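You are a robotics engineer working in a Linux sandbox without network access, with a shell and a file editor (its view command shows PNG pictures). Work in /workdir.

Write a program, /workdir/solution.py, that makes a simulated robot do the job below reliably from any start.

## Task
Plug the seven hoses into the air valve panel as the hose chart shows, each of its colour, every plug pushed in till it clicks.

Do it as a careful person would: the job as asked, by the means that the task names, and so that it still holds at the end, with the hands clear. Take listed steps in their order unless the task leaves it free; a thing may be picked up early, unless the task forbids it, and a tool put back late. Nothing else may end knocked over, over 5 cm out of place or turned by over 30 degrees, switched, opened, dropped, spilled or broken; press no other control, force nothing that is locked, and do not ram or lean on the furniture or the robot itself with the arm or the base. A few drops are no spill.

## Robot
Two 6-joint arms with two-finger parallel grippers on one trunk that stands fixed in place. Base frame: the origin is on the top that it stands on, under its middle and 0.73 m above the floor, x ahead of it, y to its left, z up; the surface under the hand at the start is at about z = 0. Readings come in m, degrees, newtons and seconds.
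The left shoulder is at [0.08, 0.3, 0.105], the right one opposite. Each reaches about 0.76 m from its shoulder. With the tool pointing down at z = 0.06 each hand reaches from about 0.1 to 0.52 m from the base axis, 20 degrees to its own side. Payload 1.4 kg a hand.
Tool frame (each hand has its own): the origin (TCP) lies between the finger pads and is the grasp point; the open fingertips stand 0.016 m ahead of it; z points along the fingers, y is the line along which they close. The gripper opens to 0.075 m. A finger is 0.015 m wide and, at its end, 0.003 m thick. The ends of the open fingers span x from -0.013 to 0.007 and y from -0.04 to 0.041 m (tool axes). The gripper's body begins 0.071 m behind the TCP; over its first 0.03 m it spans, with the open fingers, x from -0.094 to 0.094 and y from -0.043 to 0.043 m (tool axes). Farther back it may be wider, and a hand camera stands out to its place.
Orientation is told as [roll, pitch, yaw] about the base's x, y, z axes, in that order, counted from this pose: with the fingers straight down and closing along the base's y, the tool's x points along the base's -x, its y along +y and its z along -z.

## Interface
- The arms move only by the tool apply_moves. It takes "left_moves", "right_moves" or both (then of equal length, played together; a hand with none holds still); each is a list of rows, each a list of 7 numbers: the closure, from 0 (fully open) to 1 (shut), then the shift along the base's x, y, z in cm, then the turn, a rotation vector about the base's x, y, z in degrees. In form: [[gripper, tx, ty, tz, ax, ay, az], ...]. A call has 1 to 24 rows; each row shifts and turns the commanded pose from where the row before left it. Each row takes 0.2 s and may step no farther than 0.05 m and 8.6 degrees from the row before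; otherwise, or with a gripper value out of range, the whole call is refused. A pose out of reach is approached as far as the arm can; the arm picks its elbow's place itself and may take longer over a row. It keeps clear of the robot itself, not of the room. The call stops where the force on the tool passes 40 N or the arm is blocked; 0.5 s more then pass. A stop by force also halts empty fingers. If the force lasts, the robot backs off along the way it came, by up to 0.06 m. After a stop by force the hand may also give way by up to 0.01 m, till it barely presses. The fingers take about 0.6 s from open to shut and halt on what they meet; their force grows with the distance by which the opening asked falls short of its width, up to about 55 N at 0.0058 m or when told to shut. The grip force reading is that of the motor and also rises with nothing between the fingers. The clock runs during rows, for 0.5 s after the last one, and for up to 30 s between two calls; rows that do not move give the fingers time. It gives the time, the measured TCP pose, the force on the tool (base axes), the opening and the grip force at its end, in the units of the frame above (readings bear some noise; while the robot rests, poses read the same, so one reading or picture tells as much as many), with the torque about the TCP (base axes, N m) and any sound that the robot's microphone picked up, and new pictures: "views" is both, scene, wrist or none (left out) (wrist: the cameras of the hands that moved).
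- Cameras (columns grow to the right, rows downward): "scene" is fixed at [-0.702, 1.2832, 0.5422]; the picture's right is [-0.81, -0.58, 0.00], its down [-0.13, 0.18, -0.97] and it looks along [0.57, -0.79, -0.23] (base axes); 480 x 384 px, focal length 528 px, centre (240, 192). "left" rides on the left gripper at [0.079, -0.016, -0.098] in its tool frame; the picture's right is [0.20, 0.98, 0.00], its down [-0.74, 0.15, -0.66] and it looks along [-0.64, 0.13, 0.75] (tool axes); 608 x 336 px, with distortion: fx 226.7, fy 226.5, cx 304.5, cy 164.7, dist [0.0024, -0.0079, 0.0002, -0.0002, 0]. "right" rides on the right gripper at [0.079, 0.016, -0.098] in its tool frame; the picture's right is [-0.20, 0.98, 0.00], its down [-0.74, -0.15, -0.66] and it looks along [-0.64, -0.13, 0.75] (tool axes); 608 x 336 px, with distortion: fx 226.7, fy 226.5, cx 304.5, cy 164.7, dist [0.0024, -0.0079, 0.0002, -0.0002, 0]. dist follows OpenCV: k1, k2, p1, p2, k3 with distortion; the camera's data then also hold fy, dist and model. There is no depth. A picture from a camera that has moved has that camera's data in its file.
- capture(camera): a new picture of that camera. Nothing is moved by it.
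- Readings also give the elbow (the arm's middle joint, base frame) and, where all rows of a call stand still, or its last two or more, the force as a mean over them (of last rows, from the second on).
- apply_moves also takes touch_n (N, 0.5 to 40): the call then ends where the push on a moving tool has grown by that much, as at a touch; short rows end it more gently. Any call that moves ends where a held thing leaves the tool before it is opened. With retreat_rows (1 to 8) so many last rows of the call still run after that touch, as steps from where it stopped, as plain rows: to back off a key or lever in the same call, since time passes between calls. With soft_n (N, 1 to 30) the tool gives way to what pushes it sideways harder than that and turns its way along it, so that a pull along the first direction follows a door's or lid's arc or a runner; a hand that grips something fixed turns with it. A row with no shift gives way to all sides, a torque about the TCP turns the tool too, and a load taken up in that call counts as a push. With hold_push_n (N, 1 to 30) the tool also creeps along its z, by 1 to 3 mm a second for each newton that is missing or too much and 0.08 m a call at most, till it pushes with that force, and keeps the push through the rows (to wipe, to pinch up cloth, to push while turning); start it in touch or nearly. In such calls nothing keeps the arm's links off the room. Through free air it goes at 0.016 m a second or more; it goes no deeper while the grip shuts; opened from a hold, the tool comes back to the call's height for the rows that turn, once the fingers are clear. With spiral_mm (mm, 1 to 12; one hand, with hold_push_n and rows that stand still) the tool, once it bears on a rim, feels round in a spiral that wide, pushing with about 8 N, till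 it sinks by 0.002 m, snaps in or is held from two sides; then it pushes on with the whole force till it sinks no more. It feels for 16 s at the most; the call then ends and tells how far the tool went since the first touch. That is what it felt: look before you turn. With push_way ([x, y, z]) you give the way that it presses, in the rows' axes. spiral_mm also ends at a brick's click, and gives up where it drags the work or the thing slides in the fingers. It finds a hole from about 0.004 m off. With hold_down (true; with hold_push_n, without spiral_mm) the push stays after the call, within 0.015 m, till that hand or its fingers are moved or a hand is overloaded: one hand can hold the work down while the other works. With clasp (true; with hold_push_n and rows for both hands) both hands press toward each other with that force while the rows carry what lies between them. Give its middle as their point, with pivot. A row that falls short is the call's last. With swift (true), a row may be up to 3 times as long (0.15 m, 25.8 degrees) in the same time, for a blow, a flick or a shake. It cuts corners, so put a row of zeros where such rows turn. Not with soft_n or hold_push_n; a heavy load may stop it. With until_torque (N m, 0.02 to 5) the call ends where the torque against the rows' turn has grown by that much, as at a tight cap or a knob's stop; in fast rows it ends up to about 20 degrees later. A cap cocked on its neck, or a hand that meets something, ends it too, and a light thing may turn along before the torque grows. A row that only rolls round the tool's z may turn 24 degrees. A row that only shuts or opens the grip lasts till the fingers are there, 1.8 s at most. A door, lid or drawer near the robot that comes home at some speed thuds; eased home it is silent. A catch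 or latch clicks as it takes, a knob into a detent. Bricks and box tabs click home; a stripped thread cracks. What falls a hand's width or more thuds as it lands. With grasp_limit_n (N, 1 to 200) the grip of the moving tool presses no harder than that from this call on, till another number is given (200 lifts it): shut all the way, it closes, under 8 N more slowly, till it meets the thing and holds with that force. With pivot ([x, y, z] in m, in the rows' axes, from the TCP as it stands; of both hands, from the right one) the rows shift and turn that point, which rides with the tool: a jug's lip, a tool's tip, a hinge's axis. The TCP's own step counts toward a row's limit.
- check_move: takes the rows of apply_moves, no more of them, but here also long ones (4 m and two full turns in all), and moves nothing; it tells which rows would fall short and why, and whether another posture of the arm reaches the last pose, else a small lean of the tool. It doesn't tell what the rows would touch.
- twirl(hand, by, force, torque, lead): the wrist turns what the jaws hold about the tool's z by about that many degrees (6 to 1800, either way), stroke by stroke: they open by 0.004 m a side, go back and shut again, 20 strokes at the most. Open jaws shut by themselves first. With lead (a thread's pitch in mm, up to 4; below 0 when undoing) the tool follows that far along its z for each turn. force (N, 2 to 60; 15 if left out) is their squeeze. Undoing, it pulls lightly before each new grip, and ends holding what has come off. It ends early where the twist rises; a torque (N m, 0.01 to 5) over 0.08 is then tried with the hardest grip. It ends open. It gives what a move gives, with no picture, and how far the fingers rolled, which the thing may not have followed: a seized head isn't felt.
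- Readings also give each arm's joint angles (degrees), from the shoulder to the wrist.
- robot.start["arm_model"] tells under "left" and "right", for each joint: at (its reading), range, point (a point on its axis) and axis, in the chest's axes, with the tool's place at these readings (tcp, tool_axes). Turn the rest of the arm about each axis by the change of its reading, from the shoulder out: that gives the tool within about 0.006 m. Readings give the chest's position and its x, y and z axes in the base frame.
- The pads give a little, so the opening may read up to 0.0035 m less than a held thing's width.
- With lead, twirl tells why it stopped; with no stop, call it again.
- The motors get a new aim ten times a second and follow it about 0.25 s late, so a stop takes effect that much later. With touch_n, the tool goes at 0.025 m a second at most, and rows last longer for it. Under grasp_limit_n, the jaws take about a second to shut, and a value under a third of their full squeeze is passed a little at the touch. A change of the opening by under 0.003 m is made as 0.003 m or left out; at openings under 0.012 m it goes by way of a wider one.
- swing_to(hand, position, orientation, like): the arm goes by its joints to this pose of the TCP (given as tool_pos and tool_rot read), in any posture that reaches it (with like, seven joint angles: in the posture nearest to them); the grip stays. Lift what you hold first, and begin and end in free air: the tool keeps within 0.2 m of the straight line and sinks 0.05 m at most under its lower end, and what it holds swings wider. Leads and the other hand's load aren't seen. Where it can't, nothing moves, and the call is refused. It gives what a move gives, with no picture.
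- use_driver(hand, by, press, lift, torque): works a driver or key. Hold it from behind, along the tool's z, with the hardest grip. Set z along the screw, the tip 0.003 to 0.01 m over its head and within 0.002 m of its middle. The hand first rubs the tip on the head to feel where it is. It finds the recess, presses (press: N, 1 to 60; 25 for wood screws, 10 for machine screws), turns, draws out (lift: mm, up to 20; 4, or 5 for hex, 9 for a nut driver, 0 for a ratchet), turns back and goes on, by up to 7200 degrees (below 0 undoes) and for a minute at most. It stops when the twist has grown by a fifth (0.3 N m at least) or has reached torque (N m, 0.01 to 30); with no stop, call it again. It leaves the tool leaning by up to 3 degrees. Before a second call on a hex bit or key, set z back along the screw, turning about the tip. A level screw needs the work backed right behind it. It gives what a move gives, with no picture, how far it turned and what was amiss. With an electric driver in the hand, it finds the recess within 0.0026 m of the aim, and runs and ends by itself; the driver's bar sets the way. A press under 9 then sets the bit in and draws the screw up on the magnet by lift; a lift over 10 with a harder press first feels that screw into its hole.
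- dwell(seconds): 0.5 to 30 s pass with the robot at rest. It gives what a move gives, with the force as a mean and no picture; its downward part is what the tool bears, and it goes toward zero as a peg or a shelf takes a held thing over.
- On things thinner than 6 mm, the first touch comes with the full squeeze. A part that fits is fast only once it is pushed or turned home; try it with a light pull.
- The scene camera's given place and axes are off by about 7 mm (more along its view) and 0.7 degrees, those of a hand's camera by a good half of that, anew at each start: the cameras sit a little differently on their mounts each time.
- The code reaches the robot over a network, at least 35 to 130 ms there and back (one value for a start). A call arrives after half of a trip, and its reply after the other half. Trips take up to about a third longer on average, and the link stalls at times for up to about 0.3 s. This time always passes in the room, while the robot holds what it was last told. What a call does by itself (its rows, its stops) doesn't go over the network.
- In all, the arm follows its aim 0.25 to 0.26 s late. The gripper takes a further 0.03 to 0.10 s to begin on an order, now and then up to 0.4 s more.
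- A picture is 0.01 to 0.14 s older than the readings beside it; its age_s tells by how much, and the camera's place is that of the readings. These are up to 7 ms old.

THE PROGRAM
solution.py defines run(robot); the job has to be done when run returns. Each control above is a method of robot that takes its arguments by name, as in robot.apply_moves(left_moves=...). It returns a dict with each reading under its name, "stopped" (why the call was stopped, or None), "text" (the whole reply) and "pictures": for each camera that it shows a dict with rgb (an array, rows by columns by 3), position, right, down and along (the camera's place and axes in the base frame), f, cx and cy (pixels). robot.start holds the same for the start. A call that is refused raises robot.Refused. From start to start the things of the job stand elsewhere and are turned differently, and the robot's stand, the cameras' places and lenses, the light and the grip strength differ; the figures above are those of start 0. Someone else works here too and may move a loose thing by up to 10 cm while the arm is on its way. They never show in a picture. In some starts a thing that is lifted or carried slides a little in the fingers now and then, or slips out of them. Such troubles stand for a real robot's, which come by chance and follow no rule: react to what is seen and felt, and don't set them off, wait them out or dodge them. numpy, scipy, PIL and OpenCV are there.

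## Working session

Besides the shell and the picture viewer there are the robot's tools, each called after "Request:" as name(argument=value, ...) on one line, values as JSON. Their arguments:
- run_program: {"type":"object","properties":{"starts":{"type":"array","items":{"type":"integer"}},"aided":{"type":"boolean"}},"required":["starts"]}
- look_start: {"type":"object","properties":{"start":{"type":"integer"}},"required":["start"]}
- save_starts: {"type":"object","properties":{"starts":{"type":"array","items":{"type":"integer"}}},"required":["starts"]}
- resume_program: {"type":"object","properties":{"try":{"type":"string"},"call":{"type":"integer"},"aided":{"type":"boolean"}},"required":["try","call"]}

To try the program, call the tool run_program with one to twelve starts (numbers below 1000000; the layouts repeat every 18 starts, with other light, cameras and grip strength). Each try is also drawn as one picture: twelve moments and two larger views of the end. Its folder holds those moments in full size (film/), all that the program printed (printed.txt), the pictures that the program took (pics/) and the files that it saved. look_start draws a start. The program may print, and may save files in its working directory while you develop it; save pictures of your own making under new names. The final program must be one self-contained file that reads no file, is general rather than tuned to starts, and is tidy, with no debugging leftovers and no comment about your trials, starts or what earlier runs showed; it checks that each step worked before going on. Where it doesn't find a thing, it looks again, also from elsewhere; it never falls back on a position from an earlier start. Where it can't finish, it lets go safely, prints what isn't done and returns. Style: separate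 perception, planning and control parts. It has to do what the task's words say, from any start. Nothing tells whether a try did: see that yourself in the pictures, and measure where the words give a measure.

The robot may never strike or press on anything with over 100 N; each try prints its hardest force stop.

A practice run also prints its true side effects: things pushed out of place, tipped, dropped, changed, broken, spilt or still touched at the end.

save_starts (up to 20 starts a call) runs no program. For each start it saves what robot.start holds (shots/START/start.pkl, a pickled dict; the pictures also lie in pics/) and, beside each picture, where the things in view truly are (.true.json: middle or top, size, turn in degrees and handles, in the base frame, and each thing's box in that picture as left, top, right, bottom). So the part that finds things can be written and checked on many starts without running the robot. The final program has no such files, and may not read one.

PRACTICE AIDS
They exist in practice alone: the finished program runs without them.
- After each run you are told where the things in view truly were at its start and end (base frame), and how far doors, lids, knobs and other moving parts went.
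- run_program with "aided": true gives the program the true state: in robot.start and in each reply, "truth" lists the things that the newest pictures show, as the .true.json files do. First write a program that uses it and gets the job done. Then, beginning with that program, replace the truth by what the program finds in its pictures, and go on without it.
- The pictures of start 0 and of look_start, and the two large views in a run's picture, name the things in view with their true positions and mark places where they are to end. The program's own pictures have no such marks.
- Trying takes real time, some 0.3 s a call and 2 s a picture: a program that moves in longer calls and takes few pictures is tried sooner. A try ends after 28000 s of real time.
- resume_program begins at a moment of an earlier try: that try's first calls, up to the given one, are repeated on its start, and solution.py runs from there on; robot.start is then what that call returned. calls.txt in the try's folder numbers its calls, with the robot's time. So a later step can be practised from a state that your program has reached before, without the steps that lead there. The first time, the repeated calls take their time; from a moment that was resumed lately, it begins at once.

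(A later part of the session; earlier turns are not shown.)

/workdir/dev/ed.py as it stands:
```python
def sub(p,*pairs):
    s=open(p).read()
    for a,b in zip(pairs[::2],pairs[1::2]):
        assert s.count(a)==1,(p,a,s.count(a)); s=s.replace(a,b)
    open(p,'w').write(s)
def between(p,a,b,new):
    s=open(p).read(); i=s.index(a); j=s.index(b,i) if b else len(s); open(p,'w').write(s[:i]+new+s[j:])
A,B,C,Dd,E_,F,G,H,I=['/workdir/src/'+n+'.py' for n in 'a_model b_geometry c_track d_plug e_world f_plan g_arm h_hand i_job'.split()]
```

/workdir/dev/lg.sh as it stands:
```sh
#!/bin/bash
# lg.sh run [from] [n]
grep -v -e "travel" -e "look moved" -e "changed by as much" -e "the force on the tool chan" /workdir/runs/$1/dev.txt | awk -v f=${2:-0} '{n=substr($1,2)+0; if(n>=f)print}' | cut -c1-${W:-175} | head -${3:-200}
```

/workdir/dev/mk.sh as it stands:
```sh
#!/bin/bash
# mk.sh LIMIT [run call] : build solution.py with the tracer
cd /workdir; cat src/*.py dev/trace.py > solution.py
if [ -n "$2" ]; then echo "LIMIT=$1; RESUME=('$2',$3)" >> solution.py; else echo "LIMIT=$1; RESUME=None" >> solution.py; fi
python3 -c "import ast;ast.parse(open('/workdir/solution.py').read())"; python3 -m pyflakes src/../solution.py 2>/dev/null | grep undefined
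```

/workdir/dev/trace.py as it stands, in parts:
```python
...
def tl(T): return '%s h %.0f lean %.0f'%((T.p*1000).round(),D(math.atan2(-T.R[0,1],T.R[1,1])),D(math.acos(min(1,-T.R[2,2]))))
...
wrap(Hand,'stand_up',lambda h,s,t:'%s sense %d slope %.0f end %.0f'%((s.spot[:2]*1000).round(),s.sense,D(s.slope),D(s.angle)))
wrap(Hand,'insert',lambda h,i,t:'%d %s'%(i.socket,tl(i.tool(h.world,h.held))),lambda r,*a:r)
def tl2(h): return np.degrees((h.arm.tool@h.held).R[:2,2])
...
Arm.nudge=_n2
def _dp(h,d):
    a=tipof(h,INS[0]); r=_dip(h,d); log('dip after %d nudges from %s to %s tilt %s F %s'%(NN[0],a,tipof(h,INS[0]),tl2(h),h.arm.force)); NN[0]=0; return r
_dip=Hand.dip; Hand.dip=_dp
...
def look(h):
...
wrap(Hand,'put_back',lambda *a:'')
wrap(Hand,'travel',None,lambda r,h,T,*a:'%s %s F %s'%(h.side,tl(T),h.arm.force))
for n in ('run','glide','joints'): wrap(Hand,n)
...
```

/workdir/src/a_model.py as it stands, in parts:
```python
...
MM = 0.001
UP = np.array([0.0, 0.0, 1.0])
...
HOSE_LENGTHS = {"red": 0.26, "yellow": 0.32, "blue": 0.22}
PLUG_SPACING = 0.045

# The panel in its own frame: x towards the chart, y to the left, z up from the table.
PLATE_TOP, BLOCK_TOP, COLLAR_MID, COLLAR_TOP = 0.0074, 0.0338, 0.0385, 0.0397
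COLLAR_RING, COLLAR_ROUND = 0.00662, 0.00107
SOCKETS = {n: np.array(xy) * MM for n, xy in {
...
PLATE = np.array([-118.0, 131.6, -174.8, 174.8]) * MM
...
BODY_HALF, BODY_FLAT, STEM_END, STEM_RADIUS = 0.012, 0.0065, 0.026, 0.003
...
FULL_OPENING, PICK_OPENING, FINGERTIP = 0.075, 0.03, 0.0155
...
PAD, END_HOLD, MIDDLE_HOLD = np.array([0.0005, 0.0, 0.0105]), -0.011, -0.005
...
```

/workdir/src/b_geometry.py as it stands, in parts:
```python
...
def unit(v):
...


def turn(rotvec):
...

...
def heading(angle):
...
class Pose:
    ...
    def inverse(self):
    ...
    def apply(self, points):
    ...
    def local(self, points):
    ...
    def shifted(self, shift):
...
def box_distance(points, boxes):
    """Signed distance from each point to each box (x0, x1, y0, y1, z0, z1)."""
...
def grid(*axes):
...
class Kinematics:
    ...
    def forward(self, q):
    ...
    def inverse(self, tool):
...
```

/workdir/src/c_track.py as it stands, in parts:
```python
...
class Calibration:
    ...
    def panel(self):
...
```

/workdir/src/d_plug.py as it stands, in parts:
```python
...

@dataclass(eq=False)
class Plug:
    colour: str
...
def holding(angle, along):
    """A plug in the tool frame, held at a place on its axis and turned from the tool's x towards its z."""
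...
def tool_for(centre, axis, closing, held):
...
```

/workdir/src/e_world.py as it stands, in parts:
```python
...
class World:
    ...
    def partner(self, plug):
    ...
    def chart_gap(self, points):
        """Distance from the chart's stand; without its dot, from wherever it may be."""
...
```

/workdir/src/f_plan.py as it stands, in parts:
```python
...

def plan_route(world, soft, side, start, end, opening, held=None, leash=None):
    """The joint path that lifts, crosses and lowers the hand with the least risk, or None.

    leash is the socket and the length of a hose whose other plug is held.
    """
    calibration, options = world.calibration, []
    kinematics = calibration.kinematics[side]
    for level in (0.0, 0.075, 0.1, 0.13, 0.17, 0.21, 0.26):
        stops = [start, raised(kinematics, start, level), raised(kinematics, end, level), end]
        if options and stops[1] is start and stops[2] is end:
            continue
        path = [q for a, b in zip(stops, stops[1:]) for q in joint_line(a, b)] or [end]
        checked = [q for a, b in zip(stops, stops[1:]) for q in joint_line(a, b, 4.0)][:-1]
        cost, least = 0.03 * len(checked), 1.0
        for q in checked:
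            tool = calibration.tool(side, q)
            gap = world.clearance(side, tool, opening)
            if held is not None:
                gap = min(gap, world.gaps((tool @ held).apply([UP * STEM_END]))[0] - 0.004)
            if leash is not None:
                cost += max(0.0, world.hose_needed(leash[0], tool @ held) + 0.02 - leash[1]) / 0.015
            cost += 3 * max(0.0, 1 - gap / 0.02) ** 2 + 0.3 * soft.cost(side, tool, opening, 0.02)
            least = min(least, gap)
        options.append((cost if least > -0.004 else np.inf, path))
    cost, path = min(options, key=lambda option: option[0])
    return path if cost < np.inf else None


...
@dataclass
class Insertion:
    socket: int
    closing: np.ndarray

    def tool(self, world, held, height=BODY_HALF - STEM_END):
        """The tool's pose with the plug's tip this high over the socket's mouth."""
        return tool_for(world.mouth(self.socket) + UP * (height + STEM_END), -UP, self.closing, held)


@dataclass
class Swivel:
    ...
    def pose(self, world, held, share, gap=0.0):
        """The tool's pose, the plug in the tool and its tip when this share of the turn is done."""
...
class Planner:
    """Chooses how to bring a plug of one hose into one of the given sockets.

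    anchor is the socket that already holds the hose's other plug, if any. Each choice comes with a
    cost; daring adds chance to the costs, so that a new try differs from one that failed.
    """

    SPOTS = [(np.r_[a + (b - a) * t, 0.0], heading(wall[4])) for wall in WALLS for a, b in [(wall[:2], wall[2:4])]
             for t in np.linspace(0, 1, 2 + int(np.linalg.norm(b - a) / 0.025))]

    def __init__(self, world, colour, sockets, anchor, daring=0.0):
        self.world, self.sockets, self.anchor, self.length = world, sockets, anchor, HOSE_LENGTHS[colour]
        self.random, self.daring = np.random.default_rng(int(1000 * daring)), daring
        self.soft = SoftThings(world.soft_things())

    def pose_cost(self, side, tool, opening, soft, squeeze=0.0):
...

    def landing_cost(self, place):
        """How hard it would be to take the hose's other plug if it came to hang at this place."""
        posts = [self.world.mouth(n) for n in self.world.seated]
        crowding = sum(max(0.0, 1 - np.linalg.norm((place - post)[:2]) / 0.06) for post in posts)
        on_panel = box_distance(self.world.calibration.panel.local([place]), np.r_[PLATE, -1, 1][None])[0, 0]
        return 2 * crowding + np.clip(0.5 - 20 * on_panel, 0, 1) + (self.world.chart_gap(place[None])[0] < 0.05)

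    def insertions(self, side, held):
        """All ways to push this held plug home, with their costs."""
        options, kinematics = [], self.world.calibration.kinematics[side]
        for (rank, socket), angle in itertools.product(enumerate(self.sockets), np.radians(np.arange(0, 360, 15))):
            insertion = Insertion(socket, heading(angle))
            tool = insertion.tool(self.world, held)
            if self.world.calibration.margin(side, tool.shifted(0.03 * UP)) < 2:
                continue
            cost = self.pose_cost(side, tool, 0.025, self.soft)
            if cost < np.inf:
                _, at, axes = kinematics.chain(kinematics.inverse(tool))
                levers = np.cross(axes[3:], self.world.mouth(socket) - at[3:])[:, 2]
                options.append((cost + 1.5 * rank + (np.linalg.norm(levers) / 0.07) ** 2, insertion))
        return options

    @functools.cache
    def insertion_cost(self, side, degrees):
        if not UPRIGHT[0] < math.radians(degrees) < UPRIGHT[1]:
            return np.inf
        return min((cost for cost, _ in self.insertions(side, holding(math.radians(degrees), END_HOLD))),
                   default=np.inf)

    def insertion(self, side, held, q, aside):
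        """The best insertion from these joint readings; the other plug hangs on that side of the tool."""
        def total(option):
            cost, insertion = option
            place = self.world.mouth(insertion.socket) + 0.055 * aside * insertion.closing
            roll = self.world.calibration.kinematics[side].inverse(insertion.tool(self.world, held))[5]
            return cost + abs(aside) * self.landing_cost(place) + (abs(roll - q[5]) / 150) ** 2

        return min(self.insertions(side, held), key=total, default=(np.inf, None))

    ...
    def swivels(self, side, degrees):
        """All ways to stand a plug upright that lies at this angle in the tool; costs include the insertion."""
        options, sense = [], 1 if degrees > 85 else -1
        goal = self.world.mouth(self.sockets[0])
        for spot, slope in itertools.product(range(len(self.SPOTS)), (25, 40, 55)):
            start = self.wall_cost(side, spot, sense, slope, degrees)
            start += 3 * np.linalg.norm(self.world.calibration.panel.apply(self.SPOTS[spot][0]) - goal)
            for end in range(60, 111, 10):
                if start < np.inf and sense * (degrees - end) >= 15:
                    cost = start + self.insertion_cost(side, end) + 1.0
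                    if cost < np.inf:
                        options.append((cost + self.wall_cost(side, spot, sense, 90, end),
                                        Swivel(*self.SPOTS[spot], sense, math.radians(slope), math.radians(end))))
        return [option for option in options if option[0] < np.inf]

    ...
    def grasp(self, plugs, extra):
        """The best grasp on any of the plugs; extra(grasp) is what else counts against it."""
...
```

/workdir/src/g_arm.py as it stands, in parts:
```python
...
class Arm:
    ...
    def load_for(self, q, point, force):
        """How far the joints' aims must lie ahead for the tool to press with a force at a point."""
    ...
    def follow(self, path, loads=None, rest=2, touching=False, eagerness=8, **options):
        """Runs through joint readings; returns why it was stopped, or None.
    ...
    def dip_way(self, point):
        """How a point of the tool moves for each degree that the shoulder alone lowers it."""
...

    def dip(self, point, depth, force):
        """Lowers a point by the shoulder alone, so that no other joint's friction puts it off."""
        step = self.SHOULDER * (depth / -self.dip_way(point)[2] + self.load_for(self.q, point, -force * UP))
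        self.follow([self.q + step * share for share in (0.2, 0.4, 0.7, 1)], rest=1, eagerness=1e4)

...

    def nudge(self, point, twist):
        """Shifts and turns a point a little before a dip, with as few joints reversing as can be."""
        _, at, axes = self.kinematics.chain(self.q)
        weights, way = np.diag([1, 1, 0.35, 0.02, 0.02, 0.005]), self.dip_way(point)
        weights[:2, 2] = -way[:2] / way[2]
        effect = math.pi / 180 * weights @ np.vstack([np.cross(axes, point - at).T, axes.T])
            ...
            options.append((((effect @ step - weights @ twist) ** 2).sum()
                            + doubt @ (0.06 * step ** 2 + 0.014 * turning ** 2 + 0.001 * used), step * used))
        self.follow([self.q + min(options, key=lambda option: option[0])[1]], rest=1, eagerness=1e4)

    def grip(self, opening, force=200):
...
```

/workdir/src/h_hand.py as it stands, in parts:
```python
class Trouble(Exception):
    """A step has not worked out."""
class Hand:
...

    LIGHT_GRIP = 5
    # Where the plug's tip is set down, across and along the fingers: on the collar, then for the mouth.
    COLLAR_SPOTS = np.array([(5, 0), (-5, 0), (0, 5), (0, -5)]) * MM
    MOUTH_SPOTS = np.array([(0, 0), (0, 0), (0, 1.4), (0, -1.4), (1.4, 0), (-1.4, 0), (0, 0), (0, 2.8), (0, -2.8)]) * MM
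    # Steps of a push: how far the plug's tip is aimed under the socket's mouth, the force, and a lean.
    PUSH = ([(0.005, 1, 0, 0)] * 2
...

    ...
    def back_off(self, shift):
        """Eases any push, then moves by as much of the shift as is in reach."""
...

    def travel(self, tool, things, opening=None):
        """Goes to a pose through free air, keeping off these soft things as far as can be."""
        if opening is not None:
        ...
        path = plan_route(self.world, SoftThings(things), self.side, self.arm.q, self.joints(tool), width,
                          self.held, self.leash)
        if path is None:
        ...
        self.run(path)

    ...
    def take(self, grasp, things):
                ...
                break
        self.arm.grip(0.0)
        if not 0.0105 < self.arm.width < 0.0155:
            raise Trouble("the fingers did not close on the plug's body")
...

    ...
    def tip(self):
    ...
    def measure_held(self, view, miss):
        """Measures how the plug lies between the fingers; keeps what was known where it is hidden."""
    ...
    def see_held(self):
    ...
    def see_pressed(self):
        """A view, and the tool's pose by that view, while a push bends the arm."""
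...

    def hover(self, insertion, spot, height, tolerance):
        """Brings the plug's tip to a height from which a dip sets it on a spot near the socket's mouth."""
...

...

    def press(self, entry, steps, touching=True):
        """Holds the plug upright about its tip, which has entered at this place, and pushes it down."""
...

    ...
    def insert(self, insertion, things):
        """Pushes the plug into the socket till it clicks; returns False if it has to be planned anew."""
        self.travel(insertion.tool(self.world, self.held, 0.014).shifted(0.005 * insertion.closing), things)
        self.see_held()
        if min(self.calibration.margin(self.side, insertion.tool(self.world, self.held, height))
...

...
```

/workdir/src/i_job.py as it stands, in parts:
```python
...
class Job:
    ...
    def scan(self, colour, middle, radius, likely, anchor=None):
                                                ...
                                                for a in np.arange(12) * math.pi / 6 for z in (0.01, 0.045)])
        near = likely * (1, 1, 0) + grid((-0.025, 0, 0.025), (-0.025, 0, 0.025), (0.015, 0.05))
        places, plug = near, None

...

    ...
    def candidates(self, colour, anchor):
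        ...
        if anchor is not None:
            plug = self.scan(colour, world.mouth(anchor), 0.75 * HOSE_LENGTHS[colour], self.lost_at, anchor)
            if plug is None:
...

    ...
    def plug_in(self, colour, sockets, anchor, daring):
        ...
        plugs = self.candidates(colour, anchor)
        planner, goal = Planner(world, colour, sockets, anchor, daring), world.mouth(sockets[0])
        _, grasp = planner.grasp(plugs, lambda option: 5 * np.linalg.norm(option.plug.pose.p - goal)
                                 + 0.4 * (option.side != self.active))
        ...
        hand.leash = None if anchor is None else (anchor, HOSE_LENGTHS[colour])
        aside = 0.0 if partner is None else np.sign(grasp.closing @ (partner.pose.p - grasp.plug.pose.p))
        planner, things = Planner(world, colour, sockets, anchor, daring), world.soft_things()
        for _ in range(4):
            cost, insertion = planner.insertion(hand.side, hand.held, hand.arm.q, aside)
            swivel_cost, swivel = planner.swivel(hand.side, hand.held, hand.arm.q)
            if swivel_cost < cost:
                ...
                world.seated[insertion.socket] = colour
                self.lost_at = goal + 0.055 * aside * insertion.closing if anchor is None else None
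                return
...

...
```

```bash
cd /workdir; for r in 1 4; do echo == $r; W=230 dev/lg.sh 029_start$r 0 600 | grep -E "dip|TROUBLE|SPIRAL|STOP|snap|  >" | sed 's/dip after//; s/nudges from//' ; done; 
```

```text
== 1
[26]    2  [-0.3  5.8  4.2] to [-2.2  5.7 -2.5] tilt [-0.6 -1.1] F [-0.6 -1.8  5.8]
[36]    6  [1.1 2.3 2.6] to [-1.8  1.8  0.1] tilt [ 1.2 -1.6] F [-1.8 -1.5  6.1]
[37]   > the right tool went since the first touch: [-0.0005, -0.002, -0.0001]
[37]   SPIRAL 17.0s tip [-1.3  0.7 -0.2] tilt [2.1 0.8] F [2.8 1.9 9.3]
[43]    1  [3.8 1.1 6.8] to [ 2.9  1.6 -0.1] tilt [-1.3 -1.2] F [-2.8 -3.2  2.4]
[44]   > the right tool went since the first touch: [0.0004, 0.0, 0.0]
[44]   SPIRAL 17.7s tip [ 4.1  0.1 -0.4] tilt [-1.7 -0.9] F [0.3 0.8 9.1]
[55]    6  [ 3.9 -0.7  2.6] to [ 3.5 -0.9 -0.1] tilt [-0.7 -2.5] F [-2.5 -2.3  3. ]
[56]   > the right tool went since the first touch: [-0.0006, -0.0019, -0.0001]
[56]   SPIRAL 17.7s tip [ 4.3 -2.2 -0.7] tilt [ 0.5 -0.2] F [2.6 0.8 9.3]
[66]    5  [-1.4  0.1  2.8] to [-1.3 -0.3 -1.3] tilt [-1.1 -0.3] F [-1.   0.2  0.9]
[67]   > the right tool went since the first touch: [0.0007, 0.0001, -0.0047]
[67]   SPIRAL 17.6s tip [ 0.5 -1.3 -9. ] tilt [-1.7 -0.4] F [ 1.6  1.2 10.5]
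[74]    2  [1.8 3.9 5.4] to [ 1.3  4.3 -0.3] tilt [-2.2 -1.1] F [-3.1 -1.6  2.9]
[75]   > the right tool went since the first touch: [-0.0007, -0.0019, 0.0]
[75]   SPIRAL 17.7s tip [ 0.9  4.2 -0.6] tilt [-1.1  1.3] F [2.8 2.1 9.6]
[85]    5  [-2.  -4.   2.2] to [-2.9 -4.2 -0.3] tilt [-2.1 -1.5] F [-1.8 -1.8  2.7]
[86]   > the right tool went since the first touch: [0.0006, -0.0001, 0.0]
[86]   SPIRAL 17.5s tip [-1.9 -5.6 -0.6] tilt [-2.6 -1.2] F [1.  0.3 8.9]
[95]    4  [ 2.3 -0.8  3.4] to [ 1.8 -1.  -0.2] tilt [-2.4 -1.3] F [-3.2 -1.9  1.7]
[96]   > the right tool went since the first touch: [-0.0006, -0.0018, 0.0]
[96]   SPIRAL 17.6s tip [ 2.4 -2.5 -1. ] tilt [-1.4  0.7] F [1.8 2.2 9.4]
[103]    2  [-1.2  1.9  5.5] to [-2.   1.4 -0.2] tilt [-1.5 -0.3] F [-2.8 -1.7  2.8]
[104]   > the right tool went since the first touch: [0.0005, 0.0001, 0.0]
[104]   SPIRAL 17.6s tip [-0.7 -0.  -0.6] tilt [-1.9 -0.2] F [ 1.4  0.2 10.1]
== 4
[27]    2  [-0.2  5.   3.5] to [-3.3  3.7 -1.9] tilt [-3.5 -1.8] F [-0.4 -0.8  4. ]
[33]    2  [-0.8  2.   2.3] to [1.5 2.9 0.3] tilt [-1.3 -1.7] F [-1.3 -0.4  0. ]
[34]   > the right tool went since the first touch: [0.0017, -0.0006, 0.0]
[34]   SPIRAL 17.4s tip [ 3.5  0.5 -1.5] tilt [-2.9 -1.2] F [-0.1  3.2 13.4]
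[42]    3  [ 3.9 -0.6  1.9] to [ 3.4 -0.1 -0.2] tilt [-0.9 -1.8] F [-1.9 -2.9  1.8]
[43]   > the right tool went since the first touch: [0.0002, 0.0005, 0.0]
[43]   SPIRAL 17.5s tip [ 4.6 -1.8 -0.7] tilt [-0.9 -2.3] F [ 0.1  1.2 11.1]
[50]    2  [ 1.9 -2.   5.7] to [ 1.2 -2.8 -0.3] tilt [-1.5 -1.5] F [-2.9 -2.6  1.5]
[51]   > the right tool went since the first touch: [0.0018, -0.0006, 0.0]
[51]   SPIRAL 17.6s tip [ 3.2 -5.1 -0.7] tilt [-3.3 -0.8] F [-1.   3.2 11.7]
[60]    4  [-2.6 -1.3  3.1] to [-2.9 -1.7 -0.3] tilt [-2.  -1.3] F [-3.4 -2.2  0.3]
[61]   > the right tool went since the first touch: [0.0001, 0.0007, 0.0]
[61]   SPIRAL 17.7s tip [-1.6 -2.6 -1.3] tilt [-1.7 -1.8] F [ 0.3  0.  11.2]
[70]    4  [2.7 3.9 3.8] to [ 2.2  3.1 -0.3] tilt [-0.2 -0.9] F [-2.7 -2.   0.9]
[71]   > the right tool went since the first touch: [0.0017, -0.0008, 0.0]
[71]   SPIRAL 17.6s tip [ 4.   0.6 -1. ] tilt [-1.8 -0.1] F [-1.4  2.8 13.3]
[79]    3  [-0.2 -5.4  2.3] to [-1.4 -5.3 -0.5] tilt [-2.4 -1. ] F [-3.3 -1.6  2.3]
[80]   > the right tool went since the first touch: [0.0001, 0.0007, 0.0]
[80]   SPIRAL 17.6s tip [-0.1 -7.  -0.9] tilt [-2.2 -1.7] F [-1.4  0.4 10.8]
[86]    1  [2.3 0.3 5.3] to [ 1.7 -0.  -0.9] tilt [-0.6 -1.3] F [-3.6 -1.1  2.9]
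[87]   > the right tool went since the first touch: [0.0016, -0.0007, 0.0001]
[87]   SPIRAL 17.5s tip [ 3.5 -2.7 -1.3] tilt [-2.1 -0.3] F [-0.2  1.9 12.7]
[94]    2  [-0.4  0.9  2.9] to [-1.1  1.  -1.7] tilt [-1.5 -1. ] F [-2.9 -2.4  1.3]
[95]   > the right tool went since the first touch: [0.0, 0.0006, -0.0048]
[95]   SPIRAL 17.8s tip [-1.1  1.1 -9.4] tilt [-1.5 -2.2] F [-3.  -3.7  8.2]
```

```bash
cd /workdir; cat > /tmp/e.py <<'EOF'
exec(open('/workdir/dev/ed.py').read())
between(G,'    def dip(self','    def nudge(self','''    def dip(self, point, depth, force, touching=False):
        """Lowers a point by the shoulder alone, with the other joints at ease, so that it keeps its way."""
        start = self.goal if touching else self.q
        step = self.SHOULDER * (depth / -self.dip_way(point)[2] + self.load_for(self.q, point, -force * UP))
        self.follow([start + step * share for share in (0.2, 0.5, 1)], [(self.SHOULDER - 1) * self.lead] * 3,
                    rest=1, touching=touching, eagerness=1e4)

    def rise(self, point, height):
        """Ends a dip and lifts the point by this much."""
        shoulder = self.q + height / self.dip_way(point)[2]
        self.follow([np.where(self.SHOULDER, shoulder, self.goal)], [self.load], rest=1, touching=True, eagerness=1e4)

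''')
sub(G,"""        self.follow([self.q + min(options, key=lambda option: option[0])[1]], rest=1, eagerness=1e4)
""","""        step = min(options, key=lambda option: option[0])[1]
        self.follow([self.q + step], [-self.lead * (step == 0)], rest=1, eagerness=1e4)
""","0.014 * turning ** 2 + 0.001 * used","0.01 * turning ** 2 + 0.015 * used")
between(H,"    # Where the plug's tip is set down","    # Steps of a push","""    # Where the plug's tip is set down on a socket's collar, across and along the fingers.
    COLLAR_SPOTS = np.array([(5, 0), (-5, 0), (0, 5), (5, 0)]) * MM
""")
between(H,'    def hover(self','    def press(self','''    def hover(self, target, height, tolerance):
        """Brings the plug's tip to a height from which a dip sets it on a point."""
        for count in range(5):
            way, lean = self.arm.dip_way(self.tip), np.cross(UP, (self.arm.tool @ self.held).R[:, 2])
            error = target + way / way[2] * height - self.tip
            aside = np.linalg.norm(error - way / way[2] * error[2])
            if aside < tolerance * (1 + 0.2 * count) and -0.005 < error[2] < 0.7 * height:
                return
            self.arm.nudge(self.tip, np.r_[error, unit(lean) * max(0.0, np.linalg.norm(lean) - 0.035)])

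    def dip(self, depth, force, touching=False):
        """Sets the plug's tip down; returns how far it then seems to be under the socket's mouth."""
        self.arm.dip(self.tip, depth + (0 if touching else self.tip[2] - COLLAR_TOP), force, touching)
        return COLLAR_TOP - self.tip[2]

    def rise(self, height):
        self.arm.rise(self.tip, COLLAR_TOP + height - self.tip[2])

    def gauge(self, spot):
        """Rests the plug's tip on a collar, which tells how far it is from the camera; False if it is not felt."""
        self.hover(spot, 0.006, 0.001)
        if abs(self.dip(0.005, 3)) > 0.005:
            self.rise(0.008)
            self.see_held()
            return False
        view, tool = self.see_pressed()
        self.measure_held(view, lambda held: (tool @ held).apply(UP * STEM_END)[2] - COLLAR_TOP)
        self.rise(0.004)
        return True

    def peck(self, socket):
        """Sets the tip down where the mouth most likely is, again and again; returns whether the stem sank in."""
        self.hover(self.world.mouth(socket), 0.003, 0.0015)
        self.look()
        search = MouthSearch(self.world.mouth(socket))
        for _ in range(7):
            self.hover(search.best(), 0.003, 0.0005)
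            depth, landed = self.dip(0.003, 2.5), self.tip
            if not -0.0005 < depth < 0.0008 and (depth > 0.0033 or self.dip(0.001, 6, True) > 0.003):
                return True
            search.missed(landed)
            self.rise(0.0035)
        return False

    def find_mouth(self, insertion):
        """Feels for the socket until the stem sinks in."""
        for spot in self.COLLAR_SPOTS @ [insertion.closing, np.cross(insertion.closing, UP)]:
            if self.gauge(self.world.mouth(insertion.socket) + spot) and self.peck(insertion.socket):
                return
        self.back_off(0.03 * UP)
        raise Trouble(f"the mouth of socket {insertion.socket} was not found")

''')
sub(H,'''    def travel(self, tool, things, opening=None):
        """Goes to a pose through free air, keeping off these soft things as far as can be."""''','''    def travel(self, tool, things, opening=None, lift=0.0):
        """Goes to a pose through free air, keeping off these soft things as far as can be."""''',"self.held, self.leash)","self.held, self.leash, lift)",
'''        self.travel(insertion.tool(self.world, self.held, 0.014).shifted(0.005 * insertion.closing), things)
''','''        if insertion.outset is not None:
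            self.travel(insertion.outset, things, lift=HANGING_HEIGHT)
        self.travel(insertion.tool(self.world, self.held, 0.014).shifted(0.005 * insertion.closing), things)
''',
'''        self.arm.grip(0.0)
        if not 0.0105''','''        if self.arm.tool.p[2] - drop > grasp.tool.p[2] + 0.006:
            raise Trouble("the fingers did not get down to the plug")
        self.arm.grip(0.0)
        if not 0.0105''')
sub(A,"PLUG_SPACING = 0.045\n","""PLUG_SPACING = 0.045
# How much less than its length a hose spans when its free plug trails over the table, and the
# hand's height at which that plug hangs under it.
TRAIL_SLACK, HANGING_HEIGHT = 0.095, 0.21
""")
sub(F,"def plan_route(world, soft, side, start, end, opening, held=None, leash=None):","def plan_route(world, soft, side, start, end, opening, held, leash, lift):",
"    leash is the socket and the length of a hose whose other plug is held.\n","    leash is the socket and the length of a hose whose other plug is held; lift is the least level.\n",
"    for level in (0.0, 0.075, 0.1, 0.13, 0.17, 0.21, 0.26):","    for level in np.unique(np.maximum((0.0, 0.075, 0.1, 0.13, 0.17, 0.21, 0.26), lift)):",
'''class Insertion:
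    socket: int
    closing: np.ndarray
''','''class Insertion:
    """How a plug goes into a socket.

    A hose's first plug is brought in low from the outset, so that the other one trails to the landing.
    """
    socket: int
    closing: np.ndarray
    outset: Pose = None
    landing: np.ndarray = None
''','''@dataclass
class Swivel:''','''class MouthSearch:
    """The odds of where a socket's mouth truly is, given where the plug's tip has missed it."""

    def __init__(self, seen):
        self.places = seen + grid(*[np.arange(-4, 4.1, 0.25) * MM] * 2, [0.0])
        self.odds = self.bell(seen, 0.0008) + 0.08 * self.bell(seen, 0.002)

    def bell(self, middle, width):
        return np.exp(-0.5 * (np.linalg.norm((self.places - middle)[:, :2], axis=1) / width) ** 2)

    def missed(self, place):
        self.odds *= 1 - 0.93 * np.minimum(1, 1.3 * self.bell(place, 0.0008))

    def best(self):
        size = math.isqrt(len(self.odds))
        return self.places[cv2.GaussianBlur(self.odds.reshape(size, size), (0, 0), 2.5).argmax()]


@dataclass
class Swivel:''')
between(F,'    def landing_cost(self','    def insertions(self','''    def landing_cost(self, place, way):
        """How hard it would be to take a plug that lay at this place and pointed this way."""
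        world = self.world
        edge = box_distance(world.calibration.panel.local([place]), np.r_[PLATE, -1, 1][None])[0, 0]
        if edge < 0 or world.chart_gap(place[None])[0] < 0.06:
            return np.inf
        cost = 3 * max(0.0, 1 - edge / 0.05) + np.clip(
            1 - np.linalg.norm(self.soft.points - place, axis=1) / 0.06, 0, 1) @ self.soft.weights / 4
        for aside in (-0.03, 0.03):
            centre, closing = place + aside * np.cross(UP, way), np.cross(UP, way)
            tools = [tool_for(centre, unit(way - 0.2 * UP), sign * closing, holding(angle, END_HOLD))
                     for sign, angle in ((1, 3.0), (-1, 3.0), (1, 2.6), (-1, 2.6), (1, 0.2), (-1, 0.2))]
            cost += min([3.0] + [self.pose_cost(side, tool, PICK_OPENING, self.soft, 0.005) / 2
                                 for side in SIDES for tool in tools if tool.R[2, 2] < 0])
        return cost

    @functools.cache
    def landings(self, socket):
        """Where the free plug of a hose in this socket had best come to lie: costs and places."""
        mouth, trail, options = self.world.mouth(socket) * (1, 1, 0), self.length - TRAIL_SLACK, []
        seated = np.array([self.world.mouth(n) * (1, 1, 0) for n in self.world.seated]).reshape(-1, 3) - mouth
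        for angle, distance in grid(np.radians(np.arange(0, 360, 15)), np.arange(trail, 0.12, -0.045)):
            way = heading(angle)
            across = np.linalg.norm(seated - np.outer(np.clip(seated @ way, 0, distance), way), axis=1)
            place = mouth + distance * way + UP * 0.01
            options.append((self.landing_cost(place, way) + np.clip(1.5 - across / 0.03, 0, 1).sum(), place))
        return sorted((option for option in options if option[0] < np.inf), key=lambda option: option[0])

    def laid_out(self, side, held, insertion, tool):
        """The insertion with the best outset and landing for a hand now at this pose, with their cost."""
        mouth, base = self.world.mouth(insertion.socket), self.world.calibration.kinematics[side].base
        best = (np.inf, insertion)
        for cost, place in self.landings(insertion.socket):
            cost += 2 * np.linalg.norm(place - tool.p)
            for beyond in (0.04, 0.015, -0.01) if cost < best[0] else ():
                centre = place + beyond * unit((place - mouth) * (1, 1, 0)) + UP * 0.075
                swing = np.angle(complex(*(centre - base)[:2]) / complex(*(mouth - base)[:2]))
                for lean in (0.0, 0.3, -0.3):
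                    axis = turn(lean * unit(np.cross(centre - base, UP))) @ -UP
                    outset = tool_for(centre, axis, turn(UP * swing) @ insertion.closing, held)
                    total = cost + 20 * (0.04 - beyond) + abs(lean) + self.pose_cost(side, outset, 0.013, self.soft)
                    if total < best[0]:
                        best = (total, Insertion(insertion.socket, insertion.closing, outset, place))
        return best

''')
between(F,'    def insertion(self, side, held, q, aside)','    @functools.cache\n    def wall_cost','''    def insertion(self, side, held, q):
        """The best insertion from these joint readings, with its cost."""
        kinematics, best = self.world.calibration.kinematics[side], (np.inf, np.inf, None)
        options = [(cost + ((kinematics.inverse(insertion.tool(self.world, held))[5] - q[5]) / 150) ** 2, cost, insertion)
                   for cost, insertion in self.insertions(side, held)]
        options.sort(key=lambda option: option[0])
        for socket in self.sockets:
            for total, cost, insertion in [option for option in options if option[2].socket == socket][:3]:
                if self.anchor is None:
                    extra, insertion = self.laid_out(side, held, insertion, kinematics.forward(q))
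                    total += min(extra, self.NO_LANDING) - self.socket_cost(socket)
                best = min(best, (total, cost, insertion), key=lambda option: option[0])
        return best[1:]

''')
sub(F,"        for (rank, socket), angle in itertools.product(enumerate(self.sockets), np.radians(np.arange(0, 360, 15))):","        for socket, angle in itertools.product(self.sockets, np.radians(np.arange(0, 360, 15))):",
"options.append((cost + 1.5 * rank + (","options.append((cost + self.socket_cost(socket) + (",
'''    def insertions(self, side, held):''','''    def socket_cost(self, socket):
        """What speaks against beginning a hose at this socket."""
        return 0.0 if self.anchor is not None else min([self.NO_LANDING] + [cost for cost, _ in self.landings(socket)])

    def insertions(self, side, held):''',
"    SPOTS = [(np.r_","    NO_LANDING = 8.0\n    SPOTS = [(np.r_",
"        goal = self.world.mouth(self.sockets[0])\n        for spot","        goal = self.world.mouth(min(self.sockets, key=self.socket_cost))\n        for spot")
sub(I,"""        planner, goal = Planner(world, colour, sockets, anchor, daring), world.mouth(sockets[0])
""","""        planner = Planner(world, colour, sockets, anchor, daring)
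        goal = world.mouth(min(sockets, key=planner.socket_cost))
""","""        aside = 0.0 if partner is None else np.sign(grasp.closing @ (partner.pose.p - grasp.plug.pose.p))
""","","hand.arm.q, aside)","hand.arm.q)","self.lost_at = goal + 0.055 * aside * insertion.closing if anchor is None else None","self.lost_at = insertion.landing",
"grid((-0.025, 0, 0.025), (-0.025, 0, 0.025), (0.015, 0.05))","grid((-0.04, 0, 0.04), (-0.04, 0, 0.04), [0.015])",
"0.75 * HOSE_LENGTHS[colour]","HOSE_LENGTHS[colour] - 0.05")
T='/workdir/dev/trace.py'
sub(T,"def _dp(h,d):","def _dp(h,*d):","_dip(h,d)","_dip(h,*d)","lambda h,i,t:'%d %s'%(i.socket,tl(i.tool(h.world,h.held)))","lambda h,i,t:'%d %s land %s'%(i.socket,tl(i.tool(h.world,h.held)),None if i.landing is None else (i.landing*1000).round())","lambda r,h,T,*a:'%s %s F","lambda r,h,T,*a,**k:'%s %s F")
EOF
python3 /tmp/e.py; dev/mk.sh 6; cat dev/t10.py; cat dev/lib.py | head -60
```

```text
exec(open('dev/lib.py').read())
PL=pickle.load(open('dev/plugs.pkl','rb'))
D=math.degrees
for s in map(int,sys.argv[1:]):
    st,cal,W,T=calibrated(s); w=World(cal)
    dots=[d for v in W for d in find_chart_dots(v,cal.panel)]
    w.dot=np.median(dots,0) if dots else None
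    w.plugs=[Plug(c,Pose(p,R)) for c,p,R in PL[s]]
    print('==',s,len(dots),w.dot,np.std(dots,0),len(w.plugs),len(w.pairs()))
    for colour,a,b in CHART:
        t=time.time(); P=Planner(w,colour,(a,b),None)
        goal=w.mouth(a)
        cost,g=P.grasp(w.loose(colour),lambda g:3*np.linalg.norm(g.plug.pose.p-goal))
        if g is None: print('   ',colour,a,'NONE',[p.pose.p.round(2) for p in w.loose(colour)]); continue
        q=cal.joints(g.side,g.tool); c2,sw=P.swivel(g.side,g.held,q)
        o=w.partner(g.plug)
        if sw is None: print('   ',colour,a,'NOSWIVEL'); continue
        tool,held,tip=sw.pose(w,g.held,1.0); c3,ins=P.insertion(g.side,held,cal.joints(g.side,tool),0 if o is None else np.sign(g.closing@(o.pose.p-g.plug.pose.p)))
        print('   ',colour,a,'%.1f'%cost,g.side,g.plug.pose.p[:2],'phi %.0f cz %.2f'%(D(hold_angle(g.held)),g.closing[2]),'| wall',(sw.spot[:2]*1000).round(),sw.sense,'%.0f>%.0f'%(D(sw.slope),D(sw.angle)),'| ins',ins.socket,'%.1f'%c3,'h %.0f'%(D(math.atan2(ins.closing[1],ins.closing[0]))-90),'%.1fs'%(time.time()-t))
        w.plugs=[p for p in w.plugs if p not in (g.plug,o)]; w.seated[a]=w.seated[b]=colour
import pickle,glob,sys,time,json
exec(''.join(open(f).read() for f in sorted(glob.glob('/workdir/src/[a-z]_*.py'))))
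np.set_printoptions(suppress=True,precision=2,linewidth=170)
def rq(r,h): return np.delete(np.array(r[h+'_joint angles']),2)
def rpose(r,h): return Pose(np.array(r[h+'_tool_pos']),Rotation.from_euler('xyz',r[h+'_tool_rot'],degrees=True).as_matrix()@np.diag([-1.,1,-1]))
import types
_m=types.ModuleType('<run_path>'); _m.__dict__.update(globals()); sys.modules['<run_path>']=_m
def loadck(p): return pickle.load(open('/workdir/runs/'+p,'rb'))
def calls(run): return {c[0]:c for c in pickle.load(open(f'/workdir/runs/{run}/calls.pkl','rb'))}
def zoom(view,centre,half,sc,marks=(),flip=True):
    "crop around a 3D point; marks = list of (points3d, bgr)"
    c=np.rint(view.project(centre)).astype(int); hw,hh=(half,half) if np.isscalar(half) else half
    M=np.array([[sc,0,-(c[0]-hw)*sc+(sc-1)/2],[0,sc,-(c[1]-hh)*sc+(sc-1)/2]],float)
    im=cv2.warpAffine(np.ascontiguousarray(view.rgb[...,::-1]),M,(int(2*hw*sc),int(2*hh*sc)),flags=cv2.INTER_CUBIC)
    for pts,col in marks:
        for p in view.project(np.atleast_2d(pts)):
            q=M@np.r_[p,1]; cv2.circle(im,(int(round(q[0])),int(round(q[1]))),1,col,-1)
    return im[::-1,::-1].copy() if flip else im
def plugpts(view,P):
    pts=plug_outline(view,P)[0]
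    ring=np.array([heading(a) for a in np.arange(12)*np.pi/6])*STEM_RADIUS+UP*STEM_END
    return P.apply(np.vstack([pts,ring]))
def held_at(p,phi):
    a=np.array([math.cos(phi),0,math.sin(phi)]); y=np.array([0,1.,0]); return Pose(np.array(p,float),np.column_stack([np.cross(y,a),y,a]))
def survey(s):
    st,o=pickle.load(open(glob.glob(f'/workdir/runs/0[12][019]_start{s}/survey.pkl')[0],'rb'))
    kin={h:Kinematics(h,st['arm_model'][h],st['chest position']) for h in SIDES}
    mounts={h:read_pose(st,h).inverse()@View(st['pictures'][h]).pose for h in SIDES}
    cal=Calibration(kin,mounts)
    for h in SIDES: assert cal.see_fingers(h,View(st['pictures'][h]),0.075)
    V=[];T={}
    for h,q,w,pic,tr in o:
        v=View(pic); v=v.cut_off(gripper_horizon(v.at(cal.mount(h)),h,w)); V.append((h,q,v))
        for t in tr: T[(t['name'],tuple(np.round(t['centre'],2)))]=t
    return st,cal,V,list(T.values())
def calibrated(s):
    st,cal,V,T=survey(s); cal.state,cal.covariance,cal.last_q=pickle.load(open('/workdir/dev/cals.pkl','rb'))[s]
    W=[]
    for h,q,v in V:
        cal.arm_moved(h,q); cal.see_panel(h,q,v,()); W.append(v.at(cal.camera(h,q)))
    return st,cal,W,T
def loadall(f):
    out=[]
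    with open(f,'rb') as h:
        while True:
            try: out.append(pickle.load(h))
            except EOFError: return out
def revive(v):
    w=View(dict(rgb=v.rgb,right=v.pose.R[:,0],down=v.pose.R[:,1],along=v.pose.R[:,2],position=v.pose.p,f=v.focal[0],fy=v.focal[1],cx=v.centre[0],cy=v.centre[1],dist=v.dist))
    return w.cut_off(np.where(v.horizon,np.inf,0)) if v.horizon.dtype==bool else w.cut_off(v.horizon)
```

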